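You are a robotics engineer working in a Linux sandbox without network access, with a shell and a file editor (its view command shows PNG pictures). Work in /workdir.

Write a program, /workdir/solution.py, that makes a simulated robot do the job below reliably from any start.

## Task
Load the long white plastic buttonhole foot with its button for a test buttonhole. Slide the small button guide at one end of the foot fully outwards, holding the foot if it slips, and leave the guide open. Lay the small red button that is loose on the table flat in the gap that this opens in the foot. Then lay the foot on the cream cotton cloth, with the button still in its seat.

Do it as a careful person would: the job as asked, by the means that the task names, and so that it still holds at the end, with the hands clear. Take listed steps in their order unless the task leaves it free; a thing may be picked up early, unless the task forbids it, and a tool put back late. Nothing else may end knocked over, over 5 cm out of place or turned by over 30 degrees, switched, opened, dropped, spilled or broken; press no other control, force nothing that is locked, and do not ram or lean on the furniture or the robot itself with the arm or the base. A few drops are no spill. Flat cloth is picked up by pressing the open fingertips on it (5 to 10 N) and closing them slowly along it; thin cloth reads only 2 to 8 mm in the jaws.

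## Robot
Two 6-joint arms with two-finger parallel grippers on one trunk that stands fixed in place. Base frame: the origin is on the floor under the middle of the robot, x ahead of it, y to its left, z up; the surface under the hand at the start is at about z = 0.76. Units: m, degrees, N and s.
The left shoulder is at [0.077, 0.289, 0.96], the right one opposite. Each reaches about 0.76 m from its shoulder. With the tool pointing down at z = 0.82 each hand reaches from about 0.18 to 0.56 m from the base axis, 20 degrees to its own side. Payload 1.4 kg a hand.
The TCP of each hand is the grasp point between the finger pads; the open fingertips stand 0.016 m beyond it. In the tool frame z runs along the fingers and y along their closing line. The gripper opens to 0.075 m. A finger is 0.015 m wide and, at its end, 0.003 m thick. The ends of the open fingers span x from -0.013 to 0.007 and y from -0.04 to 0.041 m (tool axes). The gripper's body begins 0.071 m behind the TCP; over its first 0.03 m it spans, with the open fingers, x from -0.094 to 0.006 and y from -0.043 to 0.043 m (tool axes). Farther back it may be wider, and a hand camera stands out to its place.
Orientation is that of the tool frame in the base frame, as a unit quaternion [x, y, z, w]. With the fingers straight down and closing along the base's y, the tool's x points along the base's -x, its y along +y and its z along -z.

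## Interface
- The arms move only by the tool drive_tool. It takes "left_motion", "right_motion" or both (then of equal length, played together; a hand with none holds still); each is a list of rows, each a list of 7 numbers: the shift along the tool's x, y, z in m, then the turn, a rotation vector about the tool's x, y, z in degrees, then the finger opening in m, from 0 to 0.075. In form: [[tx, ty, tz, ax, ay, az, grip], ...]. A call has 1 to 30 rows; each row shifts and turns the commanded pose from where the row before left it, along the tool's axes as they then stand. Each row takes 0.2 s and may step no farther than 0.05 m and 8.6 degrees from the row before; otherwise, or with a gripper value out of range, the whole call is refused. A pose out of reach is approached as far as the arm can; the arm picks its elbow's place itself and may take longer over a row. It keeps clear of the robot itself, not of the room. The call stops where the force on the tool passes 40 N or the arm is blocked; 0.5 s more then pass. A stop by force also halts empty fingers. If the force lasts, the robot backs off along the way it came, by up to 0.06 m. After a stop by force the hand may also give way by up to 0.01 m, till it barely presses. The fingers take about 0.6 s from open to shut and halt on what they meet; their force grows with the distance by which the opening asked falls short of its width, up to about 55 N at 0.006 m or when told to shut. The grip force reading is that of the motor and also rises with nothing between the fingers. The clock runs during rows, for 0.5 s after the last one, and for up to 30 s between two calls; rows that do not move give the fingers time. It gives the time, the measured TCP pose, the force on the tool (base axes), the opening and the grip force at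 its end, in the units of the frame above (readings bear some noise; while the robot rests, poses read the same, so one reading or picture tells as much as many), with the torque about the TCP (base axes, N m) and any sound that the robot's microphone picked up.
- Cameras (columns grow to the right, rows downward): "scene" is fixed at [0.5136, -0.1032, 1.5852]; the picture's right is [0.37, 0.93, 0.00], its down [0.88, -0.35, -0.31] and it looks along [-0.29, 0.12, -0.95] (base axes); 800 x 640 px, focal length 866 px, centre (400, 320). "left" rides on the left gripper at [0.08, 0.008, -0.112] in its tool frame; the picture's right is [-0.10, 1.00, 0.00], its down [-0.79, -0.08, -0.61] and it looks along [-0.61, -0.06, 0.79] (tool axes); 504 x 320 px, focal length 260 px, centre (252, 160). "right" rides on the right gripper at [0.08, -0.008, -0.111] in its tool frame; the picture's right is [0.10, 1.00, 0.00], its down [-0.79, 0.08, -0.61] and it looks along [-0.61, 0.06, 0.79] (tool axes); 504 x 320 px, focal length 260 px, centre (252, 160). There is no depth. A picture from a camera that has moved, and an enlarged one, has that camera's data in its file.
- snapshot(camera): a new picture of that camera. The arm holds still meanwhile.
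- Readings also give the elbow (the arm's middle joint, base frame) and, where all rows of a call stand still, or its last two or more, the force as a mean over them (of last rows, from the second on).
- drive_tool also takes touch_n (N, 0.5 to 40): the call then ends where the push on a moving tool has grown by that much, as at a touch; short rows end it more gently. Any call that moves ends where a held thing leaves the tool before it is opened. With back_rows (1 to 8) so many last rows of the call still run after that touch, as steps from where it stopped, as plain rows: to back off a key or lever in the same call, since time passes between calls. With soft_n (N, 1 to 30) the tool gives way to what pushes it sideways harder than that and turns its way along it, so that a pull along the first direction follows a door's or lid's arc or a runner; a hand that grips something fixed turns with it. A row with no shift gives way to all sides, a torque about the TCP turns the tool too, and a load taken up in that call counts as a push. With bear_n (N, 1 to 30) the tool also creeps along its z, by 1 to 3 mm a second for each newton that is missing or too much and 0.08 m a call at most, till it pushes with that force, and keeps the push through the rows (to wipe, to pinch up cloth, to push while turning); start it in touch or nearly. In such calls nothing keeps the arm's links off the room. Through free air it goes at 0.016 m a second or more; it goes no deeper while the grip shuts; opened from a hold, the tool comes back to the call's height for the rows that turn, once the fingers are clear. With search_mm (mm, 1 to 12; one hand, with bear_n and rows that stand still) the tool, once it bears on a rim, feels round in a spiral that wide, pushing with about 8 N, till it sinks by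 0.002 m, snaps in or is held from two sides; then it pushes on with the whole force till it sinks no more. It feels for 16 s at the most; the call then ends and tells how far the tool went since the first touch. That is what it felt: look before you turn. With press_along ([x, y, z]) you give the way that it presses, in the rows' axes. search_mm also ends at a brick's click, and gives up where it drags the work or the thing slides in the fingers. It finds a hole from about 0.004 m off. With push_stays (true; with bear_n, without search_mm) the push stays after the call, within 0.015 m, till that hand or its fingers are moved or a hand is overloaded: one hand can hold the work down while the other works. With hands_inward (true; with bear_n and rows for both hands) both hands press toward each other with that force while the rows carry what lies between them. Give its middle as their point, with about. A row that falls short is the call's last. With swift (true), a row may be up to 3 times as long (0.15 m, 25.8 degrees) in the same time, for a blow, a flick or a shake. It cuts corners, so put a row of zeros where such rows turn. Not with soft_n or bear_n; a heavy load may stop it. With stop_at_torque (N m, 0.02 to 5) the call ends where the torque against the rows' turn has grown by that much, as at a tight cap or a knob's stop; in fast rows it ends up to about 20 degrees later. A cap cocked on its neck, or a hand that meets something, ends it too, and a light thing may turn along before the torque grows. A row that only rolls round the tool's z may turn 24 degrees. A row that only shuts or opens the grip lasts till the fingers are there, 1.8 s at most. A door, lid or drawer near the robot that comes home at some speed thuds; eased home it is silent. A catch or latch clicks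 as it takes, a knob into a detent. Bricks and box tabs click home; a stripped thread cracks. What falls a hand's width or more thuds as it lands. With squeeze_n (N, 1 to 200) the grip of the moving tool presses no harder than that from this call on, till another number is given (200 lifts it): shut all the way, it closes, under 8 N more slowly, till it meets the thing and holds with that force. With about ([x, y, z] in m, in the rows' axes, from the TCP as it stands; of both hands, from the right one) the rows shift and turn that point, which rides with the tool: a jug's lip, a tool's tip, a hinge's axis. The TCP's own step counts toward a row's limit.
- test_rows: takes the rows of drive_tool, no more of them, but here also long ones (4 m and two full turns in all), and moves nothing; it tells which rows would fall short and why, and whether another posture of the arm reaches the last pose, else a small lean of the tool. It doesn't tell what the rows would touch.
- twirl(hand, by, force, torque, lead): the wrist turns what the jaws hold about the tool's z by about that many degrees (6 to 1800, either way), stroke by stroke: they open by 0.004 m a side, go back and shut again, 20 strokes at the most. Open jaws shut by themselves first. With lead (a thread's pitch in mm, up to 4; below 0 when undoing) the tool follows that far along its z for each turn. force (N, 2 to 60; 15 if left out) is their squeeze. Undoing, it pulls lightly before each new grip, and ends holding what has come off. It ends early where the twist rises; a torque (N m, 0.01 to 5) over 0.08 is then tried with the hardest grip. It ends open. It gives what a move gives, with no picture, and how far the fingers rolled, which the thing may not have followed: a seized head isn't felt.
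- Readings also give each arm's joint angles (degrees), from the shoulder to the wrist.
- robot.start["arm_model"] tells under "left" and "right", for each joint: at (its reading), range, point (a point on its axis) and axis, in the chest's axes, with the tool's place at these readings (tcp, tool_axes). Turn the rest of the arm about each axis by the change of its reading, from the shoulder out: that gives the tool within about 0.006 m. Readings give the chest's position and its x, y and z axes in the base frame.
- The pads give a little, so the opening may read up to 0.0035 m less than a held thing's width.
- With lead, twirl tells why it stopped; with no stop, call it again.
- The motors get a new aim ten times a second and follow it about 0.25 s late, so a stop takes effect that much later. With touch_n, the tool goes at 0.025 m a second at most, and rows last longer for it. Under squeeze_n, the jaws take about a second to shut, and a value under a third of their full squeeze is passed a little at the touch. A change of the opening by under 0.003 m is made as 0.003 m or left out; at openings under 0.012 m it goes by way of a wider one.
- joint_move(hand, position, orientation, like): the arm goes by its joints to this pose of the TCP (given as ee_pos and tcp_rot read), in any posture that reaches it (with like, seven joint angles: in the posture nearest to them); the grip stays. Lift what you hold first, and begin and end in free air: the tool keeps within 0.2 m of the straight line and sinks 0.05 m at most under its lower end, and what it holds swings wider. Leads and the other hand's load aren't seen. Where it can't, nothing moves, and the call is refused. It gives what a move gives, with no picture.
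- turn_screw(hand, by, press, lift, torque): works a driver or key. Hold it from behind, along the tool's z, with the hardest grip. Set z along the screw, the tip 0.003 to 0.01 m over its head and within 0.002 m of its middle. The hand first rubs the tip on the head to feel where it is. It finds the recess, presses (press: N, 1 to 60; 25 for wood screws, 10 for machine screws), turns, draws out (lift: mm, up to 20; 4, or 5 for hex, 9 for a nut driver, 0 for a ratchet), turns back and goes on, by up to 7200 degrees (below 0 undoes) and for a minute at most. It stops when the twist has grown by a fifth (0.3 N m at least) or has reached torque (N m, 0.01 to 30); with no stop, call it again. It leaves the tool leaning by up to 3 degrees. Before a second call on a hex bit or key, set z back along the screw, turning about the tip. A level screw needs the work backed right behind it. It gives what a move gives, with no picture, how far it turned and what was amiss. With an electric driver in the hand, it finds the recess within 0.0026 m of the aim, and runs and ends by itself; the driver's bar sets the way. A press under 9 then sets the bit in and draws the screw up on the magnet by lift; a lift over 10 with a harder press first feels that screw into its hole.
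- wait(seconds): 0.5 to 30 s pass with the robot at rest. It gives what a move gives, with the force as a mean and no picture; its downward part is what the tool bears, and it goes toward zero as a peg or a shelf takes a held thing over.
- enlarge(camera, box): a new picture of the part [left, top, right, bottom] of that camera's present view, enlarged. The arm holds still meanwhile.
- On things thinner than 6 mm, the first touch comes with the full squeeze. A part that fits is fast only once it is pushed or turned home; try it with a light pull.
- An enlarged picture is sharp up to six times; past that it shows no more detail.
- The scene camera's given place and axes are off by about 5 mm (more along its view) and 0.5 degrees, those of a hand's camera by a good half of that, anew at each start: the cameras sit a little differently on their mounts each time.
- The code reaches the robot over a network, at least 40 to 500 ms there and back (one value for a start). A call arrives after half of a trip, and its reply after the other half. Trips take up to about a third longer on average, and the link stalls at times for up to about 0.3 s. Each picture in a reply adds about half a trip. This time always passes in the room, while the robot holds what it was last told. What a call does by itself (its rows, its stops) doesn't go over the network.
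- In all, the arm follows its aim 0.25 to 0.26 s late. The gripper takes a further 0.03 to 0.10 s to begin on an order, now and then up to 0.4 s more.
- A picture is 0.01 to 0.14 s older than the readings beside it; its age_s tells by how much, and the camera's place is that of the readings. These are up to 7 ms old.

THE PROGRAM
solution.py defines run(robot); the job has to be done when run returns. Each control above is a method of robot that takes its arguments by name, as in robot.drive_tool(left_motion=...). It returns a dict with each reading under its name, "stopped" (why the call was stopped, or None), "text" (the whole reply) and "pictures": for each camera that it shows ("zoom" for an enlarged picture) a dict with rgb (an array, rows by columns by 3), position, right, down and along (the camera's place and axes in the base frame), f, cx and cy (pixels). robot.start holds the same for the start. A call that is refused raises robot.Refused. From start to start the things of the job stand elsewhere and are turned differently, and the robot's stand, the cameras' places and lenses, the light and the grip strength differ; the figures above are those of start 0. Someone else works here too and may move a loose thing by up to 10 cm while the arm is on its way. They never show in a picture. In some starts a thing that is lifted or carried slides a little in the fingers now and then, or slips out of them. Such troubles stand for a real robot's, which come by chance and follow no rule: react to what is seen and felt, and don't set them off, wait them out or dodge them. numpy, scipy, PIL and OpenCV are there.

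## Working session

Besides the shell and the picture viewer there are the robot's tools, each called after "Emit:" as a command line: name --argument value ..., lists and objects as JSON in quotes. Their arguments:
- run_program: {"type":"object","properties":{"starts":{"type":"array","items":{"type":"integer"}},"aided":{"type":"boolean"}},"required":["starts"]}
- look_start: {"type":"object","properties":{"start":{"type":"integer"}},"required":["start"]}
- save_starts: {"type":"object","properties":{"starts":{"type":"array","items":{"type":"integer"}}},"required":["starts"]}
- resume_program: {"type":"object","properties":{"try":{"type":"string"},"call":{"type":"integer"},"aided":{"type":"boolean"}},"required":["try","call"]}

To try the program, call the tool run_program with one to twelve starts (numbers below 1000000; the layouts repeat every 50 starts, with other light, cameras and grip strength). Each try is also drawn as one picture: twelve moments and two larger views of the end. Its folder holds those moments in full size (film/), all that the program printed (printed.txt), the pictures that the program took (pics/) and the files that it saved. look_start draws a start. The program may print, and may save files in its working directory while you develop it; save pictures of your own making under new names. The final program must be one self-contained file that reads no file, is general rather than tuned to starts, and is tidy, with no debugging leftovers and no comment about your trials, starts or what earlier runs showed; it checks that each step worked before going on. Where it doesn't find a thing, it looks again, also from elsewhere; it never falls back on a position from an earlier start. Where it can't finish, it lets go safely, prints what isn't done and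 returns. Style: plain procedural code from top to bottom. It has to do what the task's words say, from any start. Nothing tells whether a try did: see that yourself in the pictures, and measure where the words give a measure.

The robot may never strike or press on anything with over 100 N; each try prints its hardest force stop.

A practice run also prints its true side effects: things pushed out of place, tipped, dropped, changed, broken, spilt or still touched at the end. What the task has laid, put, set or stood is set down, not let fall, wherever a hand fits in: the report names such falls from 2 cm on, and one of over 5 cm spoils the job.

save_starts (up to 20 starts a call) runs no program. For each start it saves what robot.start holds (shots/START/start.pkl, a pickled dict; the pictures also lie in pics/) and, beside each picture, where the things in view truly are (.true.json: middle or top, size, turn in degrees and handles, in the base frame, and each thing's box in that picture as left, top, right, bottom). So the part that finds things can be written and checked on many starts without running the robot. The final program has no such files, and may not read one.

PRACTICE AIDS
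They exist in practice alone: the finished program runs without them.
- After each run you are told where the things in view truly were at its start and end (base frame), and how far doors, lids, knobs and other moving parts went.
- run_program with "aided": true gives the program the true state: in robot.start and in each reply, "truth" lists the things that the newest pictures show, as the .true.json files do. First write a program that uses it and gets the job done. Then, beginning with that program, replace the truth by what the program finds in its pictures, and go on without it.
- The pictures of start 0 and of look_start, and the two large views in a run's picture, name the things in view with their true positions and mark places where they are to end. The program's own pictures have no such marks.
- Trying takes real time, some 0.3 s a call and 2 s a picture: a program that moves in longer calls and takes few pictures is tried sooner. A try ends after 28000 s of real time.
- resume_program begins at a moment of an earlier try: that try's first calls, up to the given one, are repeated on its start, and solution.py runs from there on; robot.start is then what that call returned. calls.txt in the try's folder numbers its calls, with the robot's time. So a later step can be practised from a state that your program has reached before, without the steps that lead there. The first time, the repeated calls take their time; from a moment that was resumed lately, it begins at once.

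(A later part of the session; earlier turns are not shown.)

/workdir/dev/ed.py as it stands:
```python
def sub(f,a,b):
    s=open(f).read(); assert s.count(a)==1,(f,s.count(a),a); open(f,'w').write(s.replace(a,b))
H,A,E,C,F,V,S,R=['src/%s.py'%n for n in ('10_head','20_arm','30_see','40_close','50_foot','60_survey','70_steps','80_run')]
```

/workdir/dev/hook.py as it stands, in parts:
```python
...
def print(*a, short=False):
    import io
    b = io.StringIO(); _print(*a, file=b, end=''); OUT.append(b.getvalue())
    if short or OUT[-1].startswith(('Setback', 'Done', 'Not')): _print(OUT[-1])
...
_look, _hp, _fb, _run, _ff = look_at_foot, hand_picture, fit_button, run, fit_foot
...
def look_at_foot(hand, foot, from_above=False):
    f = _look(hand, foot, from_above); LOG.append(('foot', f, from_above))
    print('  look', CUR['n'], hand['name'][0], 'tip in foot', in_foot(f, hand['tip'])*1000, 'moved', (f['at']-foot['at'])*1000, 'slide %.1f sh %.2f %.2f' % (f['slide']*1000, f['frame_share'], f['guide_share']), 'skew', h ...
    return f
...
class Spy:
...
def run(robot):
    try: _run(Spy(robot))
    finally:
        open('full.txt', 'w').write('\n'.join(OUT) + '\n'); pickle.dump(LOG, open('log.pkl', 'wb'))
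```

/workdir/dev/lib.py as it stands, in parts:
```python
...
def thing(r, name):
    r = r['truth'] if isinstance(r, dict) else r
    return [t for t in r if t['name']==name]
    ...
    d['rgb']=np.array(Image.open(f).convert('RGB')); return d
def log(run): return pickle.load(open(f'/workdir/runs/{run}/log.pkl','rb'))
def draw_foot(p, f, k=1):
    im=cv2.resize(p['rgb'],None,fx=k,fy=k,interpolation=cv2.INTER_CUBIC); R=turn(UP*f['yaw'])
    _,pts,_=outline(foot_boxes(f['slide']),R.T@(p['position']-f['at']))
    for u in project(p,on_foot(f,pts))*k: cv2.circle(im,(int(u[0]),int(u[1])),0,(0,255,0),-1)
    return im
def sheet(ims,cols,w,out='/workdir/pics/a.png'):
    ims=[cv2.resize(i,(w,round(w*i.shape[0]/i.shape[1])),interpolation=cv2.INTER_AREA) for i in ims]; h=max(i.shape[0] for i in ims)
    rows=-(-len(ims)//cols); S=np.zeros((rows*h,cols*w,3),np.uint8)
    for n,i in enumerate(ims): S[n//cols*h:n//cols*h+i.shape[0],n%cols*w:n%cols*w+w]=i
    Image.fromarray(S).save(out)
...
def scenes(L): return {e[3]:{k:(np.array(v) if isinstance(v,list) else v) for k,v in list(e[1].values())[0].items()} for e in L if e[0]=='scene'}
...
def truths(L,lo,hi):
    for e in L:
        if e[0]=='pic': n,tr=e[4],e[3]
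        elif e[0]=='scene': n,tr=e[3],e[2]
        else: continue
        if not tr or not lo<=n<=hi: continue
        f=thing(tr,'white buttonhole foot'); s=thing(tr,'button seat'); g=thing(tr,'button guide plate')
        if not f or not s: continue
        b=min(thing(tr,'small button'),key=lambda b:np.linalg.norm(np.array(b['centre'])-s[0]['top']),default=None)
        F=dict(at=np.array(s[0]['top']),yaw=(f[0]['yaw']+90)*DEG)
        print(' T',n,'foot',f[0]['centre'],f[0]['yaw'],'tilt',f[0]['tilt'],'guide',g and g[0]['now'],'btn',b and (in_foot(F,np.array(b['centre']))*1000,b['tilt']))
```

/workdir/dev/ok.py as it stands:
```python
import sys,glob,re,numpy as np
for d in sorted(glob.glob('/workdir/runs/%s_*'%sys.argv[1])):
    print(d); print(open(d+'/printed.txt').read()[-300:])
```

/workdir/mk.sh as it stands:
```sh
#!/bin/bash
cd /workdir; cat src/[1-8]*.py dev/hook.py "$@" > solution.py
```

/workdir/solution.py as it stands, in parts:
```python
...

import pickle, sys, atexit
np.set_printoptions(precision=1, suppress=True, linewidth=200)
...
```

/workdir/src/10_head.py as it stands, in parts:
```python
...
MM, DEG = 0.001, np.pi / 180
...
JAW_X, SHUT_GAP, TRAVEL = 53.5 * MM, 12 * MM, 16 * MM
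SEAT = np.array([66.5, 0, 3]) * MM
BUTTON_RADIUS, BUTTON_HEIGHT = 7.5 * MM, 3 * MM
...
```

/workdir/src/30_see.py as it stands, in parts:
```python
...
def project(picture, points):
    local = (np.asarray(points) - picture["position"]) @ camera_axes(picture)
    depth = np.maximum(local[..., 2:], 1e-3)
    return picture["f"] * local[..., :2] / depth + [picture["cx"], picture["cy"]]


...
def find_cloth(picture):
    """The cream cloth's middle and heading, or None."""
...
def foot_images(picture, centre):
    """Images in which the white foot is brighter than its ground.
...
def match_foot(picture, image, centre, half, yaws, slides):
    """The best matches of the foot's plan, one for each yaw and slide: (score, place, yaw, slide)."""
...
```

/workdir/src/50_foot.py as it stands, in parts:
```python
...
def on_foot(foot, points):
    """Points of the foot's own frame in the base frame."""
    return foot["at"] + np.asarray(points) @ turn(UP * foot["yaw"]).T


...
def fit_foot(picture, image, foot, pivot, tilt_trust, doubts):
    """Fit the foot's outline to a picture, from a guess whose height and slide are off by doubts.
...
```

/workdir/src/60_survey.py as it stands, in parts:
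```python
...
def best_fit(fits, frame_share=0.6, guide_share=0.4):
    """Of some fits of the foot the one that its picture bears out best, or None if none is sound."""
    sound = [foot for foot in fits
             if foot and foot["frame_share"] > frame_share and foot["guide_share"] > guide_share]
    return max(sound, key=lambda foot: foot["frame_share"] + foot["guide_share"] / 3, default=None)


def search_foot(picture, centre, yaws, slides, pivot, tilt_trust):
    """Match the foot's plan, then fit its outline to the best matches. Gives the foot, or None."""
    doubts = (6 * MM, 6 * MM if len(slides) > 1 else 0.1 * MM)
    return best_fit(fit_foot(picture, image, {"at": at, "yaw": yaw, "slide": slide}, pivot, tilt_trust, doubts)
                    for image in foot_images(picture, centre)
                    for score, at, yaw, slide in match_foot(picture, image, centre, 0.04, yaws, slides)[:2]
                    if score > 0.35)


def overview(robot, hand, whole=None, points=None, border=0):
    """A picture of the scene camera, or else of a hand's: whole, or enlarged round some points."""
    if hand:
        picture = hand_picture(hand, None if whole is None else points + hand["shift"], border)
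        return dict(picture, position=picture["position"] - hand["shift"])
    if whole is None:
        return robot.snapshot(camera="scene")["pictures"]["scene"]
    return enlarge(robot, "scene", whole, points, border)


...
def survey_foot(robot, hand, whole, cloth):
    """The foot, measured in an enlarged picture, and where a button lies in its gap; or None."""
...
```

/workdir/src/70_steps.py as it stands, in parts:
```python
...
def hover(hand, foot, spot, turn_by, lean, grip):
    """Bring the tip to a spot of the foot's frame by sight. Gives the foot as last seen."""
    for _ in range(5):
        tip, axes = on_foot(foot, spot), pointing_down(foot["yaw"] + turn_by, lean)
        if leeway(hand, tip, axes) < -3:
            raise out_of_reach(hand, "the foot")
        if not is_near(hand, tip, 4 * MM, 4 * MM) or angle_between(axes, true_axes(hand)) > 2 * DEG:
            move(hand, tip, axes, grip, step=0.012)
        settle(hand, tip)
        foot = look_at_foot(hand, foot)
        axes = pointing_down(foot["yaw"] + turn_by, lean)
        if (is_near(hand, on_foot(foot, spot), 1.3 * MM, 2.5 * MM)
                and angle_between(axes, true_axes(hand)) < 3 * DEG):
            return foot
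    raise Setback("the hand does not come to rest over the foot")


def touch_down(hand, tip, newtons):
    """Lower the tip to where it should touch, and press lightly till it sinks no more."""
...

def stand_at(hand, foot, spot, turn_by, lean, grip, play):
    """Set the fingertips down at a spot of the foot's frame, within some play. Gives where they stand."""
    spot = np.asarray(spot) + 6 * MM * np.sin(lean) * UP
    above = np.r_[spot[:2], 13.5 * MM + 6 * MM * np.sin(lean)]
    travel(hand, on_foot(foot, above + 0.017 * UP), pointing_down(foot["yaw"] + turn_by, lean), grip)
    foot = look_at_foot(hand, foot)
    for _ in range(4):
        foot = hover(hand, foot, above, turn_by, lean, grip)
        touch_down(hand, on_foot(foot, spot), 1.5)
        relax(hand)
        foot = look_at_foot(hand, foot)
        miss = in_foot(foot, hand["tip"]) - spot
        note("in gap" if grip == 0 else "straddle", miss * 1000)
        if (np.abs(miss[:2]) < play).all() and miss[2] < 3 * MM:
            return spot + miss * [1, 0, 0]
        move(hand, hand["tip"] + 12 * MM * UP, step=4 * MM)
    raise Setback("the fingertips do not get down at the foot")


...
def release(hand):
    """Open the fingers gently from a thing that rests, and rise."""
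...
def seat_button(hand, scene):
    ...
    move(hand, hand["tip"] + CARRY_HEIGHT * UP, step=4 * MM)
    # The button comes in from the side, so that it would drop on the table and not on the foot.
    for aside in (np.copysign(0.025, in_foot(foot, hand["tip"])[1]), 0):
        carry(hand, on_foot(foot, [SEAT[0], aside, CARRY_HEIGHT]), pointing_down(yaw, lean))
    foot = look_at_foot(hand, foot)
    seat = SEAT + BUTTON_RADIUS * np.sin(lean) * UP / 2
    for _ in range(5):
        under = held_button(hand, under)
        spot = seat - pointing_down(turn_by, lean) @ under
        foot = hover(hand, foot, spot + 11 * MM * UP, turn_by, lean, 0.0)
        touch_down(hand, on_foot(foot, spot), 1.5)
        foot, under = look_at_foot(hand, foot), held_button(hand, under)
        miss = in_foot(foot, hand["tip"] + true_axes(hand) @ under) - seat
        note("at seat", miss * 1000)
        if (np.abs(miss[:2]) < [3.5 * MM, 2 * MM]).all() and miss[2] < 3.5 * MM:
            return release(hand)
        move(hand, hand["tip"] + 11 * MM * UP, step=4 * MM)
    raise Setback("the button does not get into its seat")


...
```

```bash
cd /workdir; cat > /tmp/q.py <<'EOF'
exec(open('/workdir/dev/lib.py').read())
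L=log('024_start324'); sc=scenes(L); truths(L,169,171)
z=sc[171]; at=np.array([502.4,-11.1,760])*MM
ims=[z['rgb']]
for image in foot_images(z,at):
    ms=match_foot(z,image,at,0.04,-38*DEG+np.array([-6,-3,0,3,6,174,177,180,183,186])*DEG,np.linspace(0,TRAVEL,5))
    for s,a,y,sl in ms[:3]:
        f=fit_foot(z,image,dict(at=a,yaw=y,slide=sl),at,np.eye(2)/DEG**2,(6*MM,6*MM))
        print('%.2f'%s,a*1000,y/DEG,sl*1000,'->',f and (f['at']*1000,f['yaw']/DEG,f['slide']*1000,f['frame_share'],f['guide_share']))
    ims.append(np.uint8(np.dstack([image]*3)))
f=search_foot(z,at,-38*DEG+np.array([-6,-3,0,3,6])*DEG,np.linspace(0,TRAVEL,5),at,np.eye(2)/DEG**2)
ims.append(draw_foot(z,f))
u=project(z,on_foot(f,[0.06,0,0])).astype(int)
sheet([i[max(0,u[1]-130):u[1]+130,u[0]-170:u[0]+170] for i in ims],2,680)
EOF
python3 /tmp/q.py
```

```text
 T 169 foot [0.502, -0.007, 0.765] -128.0 tilt 0 guide 0.0279 btn (array([0., 0., 1.]), 0)
 T 170 foot [0.502, -0.007, 0.765] -128.0 tilt 0 guide 0.0279 btn (array([0., 0., 1.]), 0)
 T 171 foot [0.502, -0.007, 0.765] -128.0 tilt 0 guide 0.0279 btn (array([0., 0., 1.]), 0)
0.71 [502.4 -11.1 760. ] 142.0 0.0 -> (array([503.8 , -12.18, 761.64]), np.float64(141.9662119723175), np.float64(1.3197284239206863), np.float64(0.7650085763293311), np.float64(0.06422018348623854))
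0.70 [502.4 -11.1 760. ] 142.0 4.0 -> (array([503.78, -12.17, 761.53]), np.float64(141.96346858461533), np.float64(6.7727338594063), np.float64(0.7650085763293311), np.float64(0.07317073170731707))
0.70 [503.9 -12.6 760. ] 142.0 8.0 -> (array([503.96, -12.23, 762.45]), np.float64(141.98480516801516), np.float64(7.5983674493410645), np.float64(0.7614991482112436), np.float64(0.09448818897637795))
0.88 [502.4 -11.1 760. ] -38.0 16.0 -> (array([502.4 , -11.12, 760.46]), np.float64(-38.031064100293754), np.float64(15.830223025873266), np.float64(0.9847198641765704), np.float64(0.8913043478260869))
0.88 [502.4 -11.1 760. ] -38.0 12.0 -> (array([502.4 , -11.12, 760.48]), np.float64(-38.03123857269229), np.float64(15.81189786813242), np.float64(0.9847198641765704), np.float64(0.8913043478260869))
0.87 [502.4 -11.1 760. ] -38.0 8.0 -> (array([502.39, -11.12, 760.4 ]), np.float64(-38.03655038436598), np.float64(8.65621635363065), np.float64(0.9728813559322034), np.float64(0.5652173913043478))
```

View /workdir/pics/a.png

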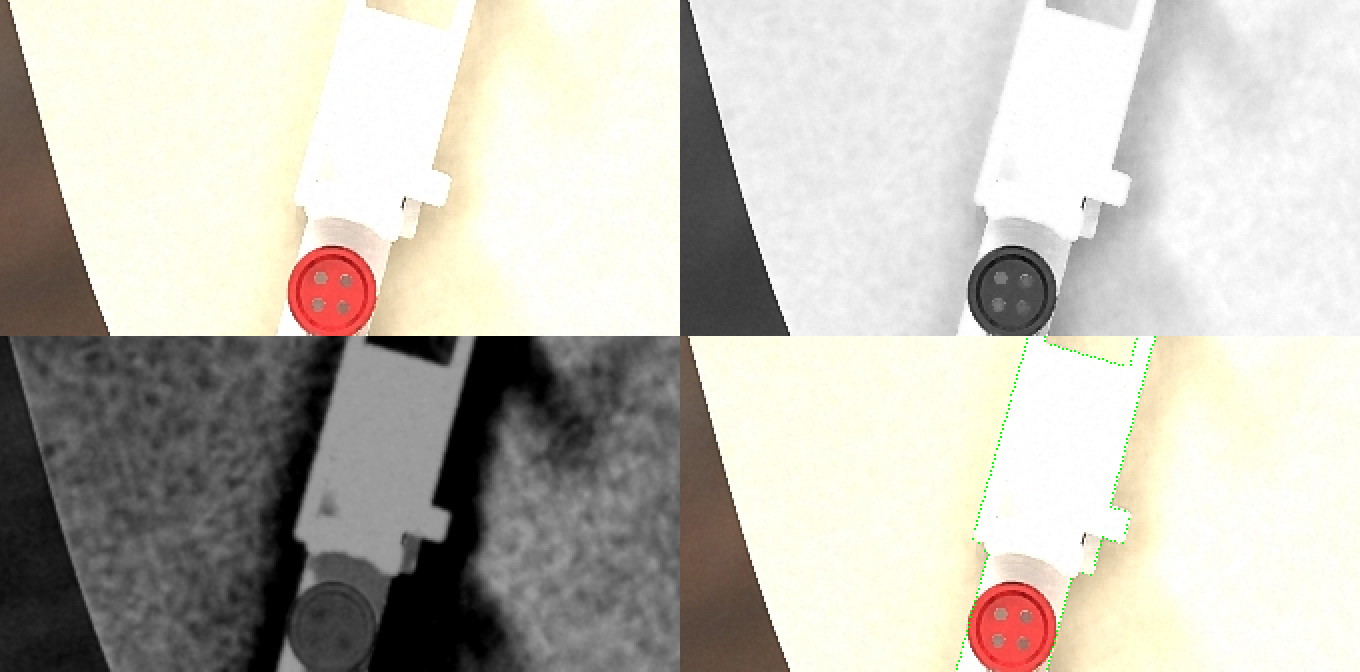

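```bash
cd /workdir; cat > /tmp/e.py <<'EOF'
exec(open('dev/ed.py').read())
sub(V,'''    doubts = (6 * MM, 6 * MM if len(slides) > 1 else 0.1 * MM)
    return best_fit(fit_foot(picture, image, {"at": at, "yaw": yaw, "slide": slide}, pivot, tilt_trust, doubts)
                    for image in foot_images(picture, centre)
                    for score, at, yaw, slide in match_foot(picture, image, centre, 0.04, yaws, slides)[:2]
                    if score > 0.35)
''','''    doubts = (6 * MM, 6 * MM if len(slides) > 1 else 0.1 * MM)
    images = foot_images(picture, centre)
    fits = [fit_foot(picture, image, {"at": at, "yaw": yaw, "slide": slide}, pivot, tilt_trust, doubts)
            for image in images
            for score, at, yaw, slide in match_foot(picture, image, centre, 0.04, yaws, slides)[:2]
            if score > 0.35]
    # The plan tells little of the slide, so each slide is tried again on the best frame.
    if frame := best_fit(fits, guide_share=0):
        fits += [fit_foot(picture, image, dict(frame, slide=slide), pivot, tilt_trust, doubts)
                 for image in images for slide in slides]
    return best_fit(fits)
''')
EOF
cp src/60_survey.py /tmp/60_old.py; python3 /tmp/e.py
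cat > dev/replay.py <<'EOF'
exec(open('/workdir/dev/lib.py').read())
from multiprocessing import Pool
new_search=search_foot
g=dict(globals()); src=open('/tmp/60_old.py').read(); exec(src[src.index('def search_foot'):src.index('def overview')],g); old_search=g['search_foot']
class Fake:
    def __init__(s,ps): s.ps=list(ps)
    def enlarge(s,**k): return {'pictures':{'zoom':s.ps.pop(0)}}
def job(d):
    global search_foot
    try: L=pickle.load(open(d+'/log.pkl','rb'))
    except Exception: return ''
    sc=scenes(L); ev=[e for e in L if e[0]=='scene']; out=[]
    for i,e in enumerate(ev):
        if 'scene' not in e[1] or not e[2]: continue
        gd=thing(e[2],'button guide plate')
        if not gd: continue
        r=[]
        for f in (old_search,new_search):
            search_foot=f; t=time.process_time()
            try: foot=survey_foot(Fake([sc[x[3]] for x in ev[i+1:i+7]]),None,sc[e[3]],find_cloth(sc[e[3]]))
            except Exception as ex: foot=None
            r.append(np.nan if not foot else foot['raw']*1000-(gd[0]['now']*1000-12)); dt=time.process_time()-t
        out.append('%.1f>%.1f'%tuple(r) if not abs(r[0]-r[1])<0.15 else '%.1f'%r[1])
        if len(out)>5: break
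    return d.split('/')[-1]+' '+' '.join(out)+'  %.1fs'%dt
ds=[d for a in sys.argv[1:] for d in sorted(glob.glob('/workdir/runs/%s_*'%a))]
cv2.setNumThreads(1)
with Pool(4) as p:
    for r in p.map(job,ds): print(r)
EOF
nproc; OMP_NUM_THREADS=1 OPENBLAS_NUM_THREADS=1 timeout 560 python3 dev/replay.py 024 023 018
```

```text
2
024_start308 -0.4 -0.4 -0.5 0.1  5.6s
024_start309 -0.0 0.0 -0.2 0.1  5.7s
024_start310 0.1 0.1 0.0 0.1  5.6s
024_start311 0.1 0.1 0.1 -0.2  5.5s
024_start315 -0.4 -0.3 -0.3 -0.3  5.4s
024_start316 -0.1 -0.1 -0.2 -0.2 -0.2  5.4s
024_start317 -0.0 0.0 0.0 -0.2  5.5s
024_start321 -0.2 -0.3 -0.3 -0.3  5.7s
024_start322 -0.2 -0.2 -0.2 -0.7  5.3s
024_start323 -0.4 -0.3 -0.3 -0.3 -0.1  5.4s
024_start324 -0.2 -0.2 -0.2 -0.1 -0.1 0.1  5.3s
024_start325 -0.2 -0.2 -0.2 -0.3  6.1s
023_start251 -0.1 -0.1 0.1 0.1 -0.2  5.5s
023_start256 -0.0 -0.1 -0.2 -0.0 -0.0 -0.1  4.3s
018_start12 -0.1 -0.0 -0.1 -0.1 -0.0 0.1  5.6s
018_start14 -0.3 -0.3 -0.3 -0.0  5.8s
018_start27 0.0 0.1 -0.0 -0.0 -0.1 -0.1  5.7s
018_start32 -0.2 -0.2 -0.2 -0.2 -0.2 -0.1  5.2s
018_start34 -0.2 -0.2 -0.2 -0.9  5.7s
018_start38 -0.5 -0.4 -0.4 -0.4  5.7s
018_start57 -0.0 -0.0 0.1 0.1  5.8s
018_start59 -0.4 -0.5 -0.4 -0.0  5.6s
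```

```bash
cd /workdir; cat > /tmp/q.py <<'EOF'
src=open('runs/024_start324/solution.py').read(); exec(src[:src.index('import pickle, sys, atexit')])
import pickle
np.set_printoptions(precision=2, suppress=True, linewidth=200)
L=pickle.load(open('runs/024_start324/log.pkl','rb'))
sc={e[3]:list(e[1].values())[0] for e in L if e[0]=='scene'}
print({k:(type(v).__name__,getattr(v,'dtype','')) for k,v in sc[171].items()})
class Fake:
    def __init__(s,ps): s.ps=list(ps)
    def enlarge(s,**k): print(k); return {'pictures':{'zoom':s.ps.pop(0)}}
_f=fit_foot
def fit_foot(p,i,foot,*a):
    f=_f(p,i,foot,*a); print(i.mean(),foot['at']*1000,foot['yaw']/DEG,foot['slide']*1000,'->',f and np.r_[f['at']*1000,f['yaw']/DEG,f['slide']*1000,f['frame_share'],f['guide_share']]); return f
f=survey_foot(Fake([sc[170],sc[171]]),None,sc[169],find_cloth(sc[169])); print(f['raw'])
EOF
python3 /tmp/q.py; cat runs/024_start324/pics/202_zoom.json | tr -d ' \n' | cut -c1-400
```

```text
{'position': ('ndarray', dtype('float64')), 'right': ('ndarray', dtype('float64')), 'down': ('ndarray', dtype('float64')), 'along': ('ndarray', dtype('float64')), 'f': ('float', ''), 'cx': ('float', ''), 'cy': ('float', ''), 'age_s': ('float', ''), 'rgb': ('ndarray', dtype('uint8'))}
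{'camera': 'scene', 'box': [286, 436, 541, 640]}
{'camera': 'scene', 'box': [257, 386, 574, 640]}
116.70405 [503.5 -12.  760. ] 141.0 4.0 -> [503.96 -12.23 762.49 141.97   3.68   0.76   0.06]
116.70405 [503.5 -12.  760. ] 141.0 0.0 -> [503.94 -12.22 762.33 141.97   0.71   0.76   0.06]
42.75189 [502.  -10.5 760. ] 321.0 16.0 -> [502.43 -11.1  760.58 321.98  15.85   0.98   0.89]
42.75189 [502.  -10.5 760. ] 321.0 12.0 -> [502.42 -11.09 760.49 321.98  10.52   0.97   0.59]
0.015851821352669986
{"position":[0.5778,-0.0584,1.5421],"right":[0.3766,0.9264,0.0],"down":[0.8622,-0.3505,-0.3659],"along":[-0.3389,0.1378,-0.9307],"f":2200.0,"cx":360.9,"cy":-166.3,"age_s":0.051}
```

```bash
cd /workdir; cat > /tmp/e.py <<'EOF'
exec(open('dev/ed.py').read())
sub(S,'''    foot = look_at_foot(hand, foot)
    for _ in range(4):
        foot = hover(hand, foot, above, turn_by, lean, grip)
        touch_down(hand, on_foot(foot, spot), 1.5)
''','''    foot, drift = look_at_foot(hand, foot), np.zeros(3)
    for _ in range(4):
        foot = hover(hand, foot, above - drift, turn_by, lean, grip)
        touch_down(hand, on_foot(foot, spot - drift), 1.5)
''')
sub(S,'''            return spot + miss * [1, 0, 0]
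''','''            return spot + miss * [1, 0, 0]
        drift = corrected(drift, miss)
''')
sub(S,'''def stand_at(''','''def corrected(drift, miss):
    """How far the tip is taken to drift sideways on its way down, after it has missed by that much."""
    return (drift + miss * [0.5, 0.5, 0]).clip(-3 * MM, 3 * MM)


def stand_at(''')
sub(S,'''    foot = look_at_foot(hand, foot)
    seat = SEAT + BUTTON_RADIUS''','''    foot, drift = look_at_foot(hand, foot), np.zeros(3)
    seat = SEAT + BUTTON_RADIUS''')
sub(S,'spot = seat - pointing_down','spot = seat - drift - pointing_down')
sub(S,'''            return release(hand)
''','''            return release(hand)
        drift = corrected(drift, miss)
''')
sub('dev/hook.py','''    try: _run(Spy(robot))''','''    import scipy; print(np.__version__, cv2.__version__, scipy.__version__, cv2.getNumThreads())
    try: _run(Spy(robot))''')
EOF
python3 /tmp/e.py; ./mk.sh; python3 -c "
import numpy,cv2,scipy;print(numpy.__version__,cv2.__version__,scipy.__version__)"; cp -r src src_bak4
```

```text
2.3.5 4.12.0 1.16.1
```

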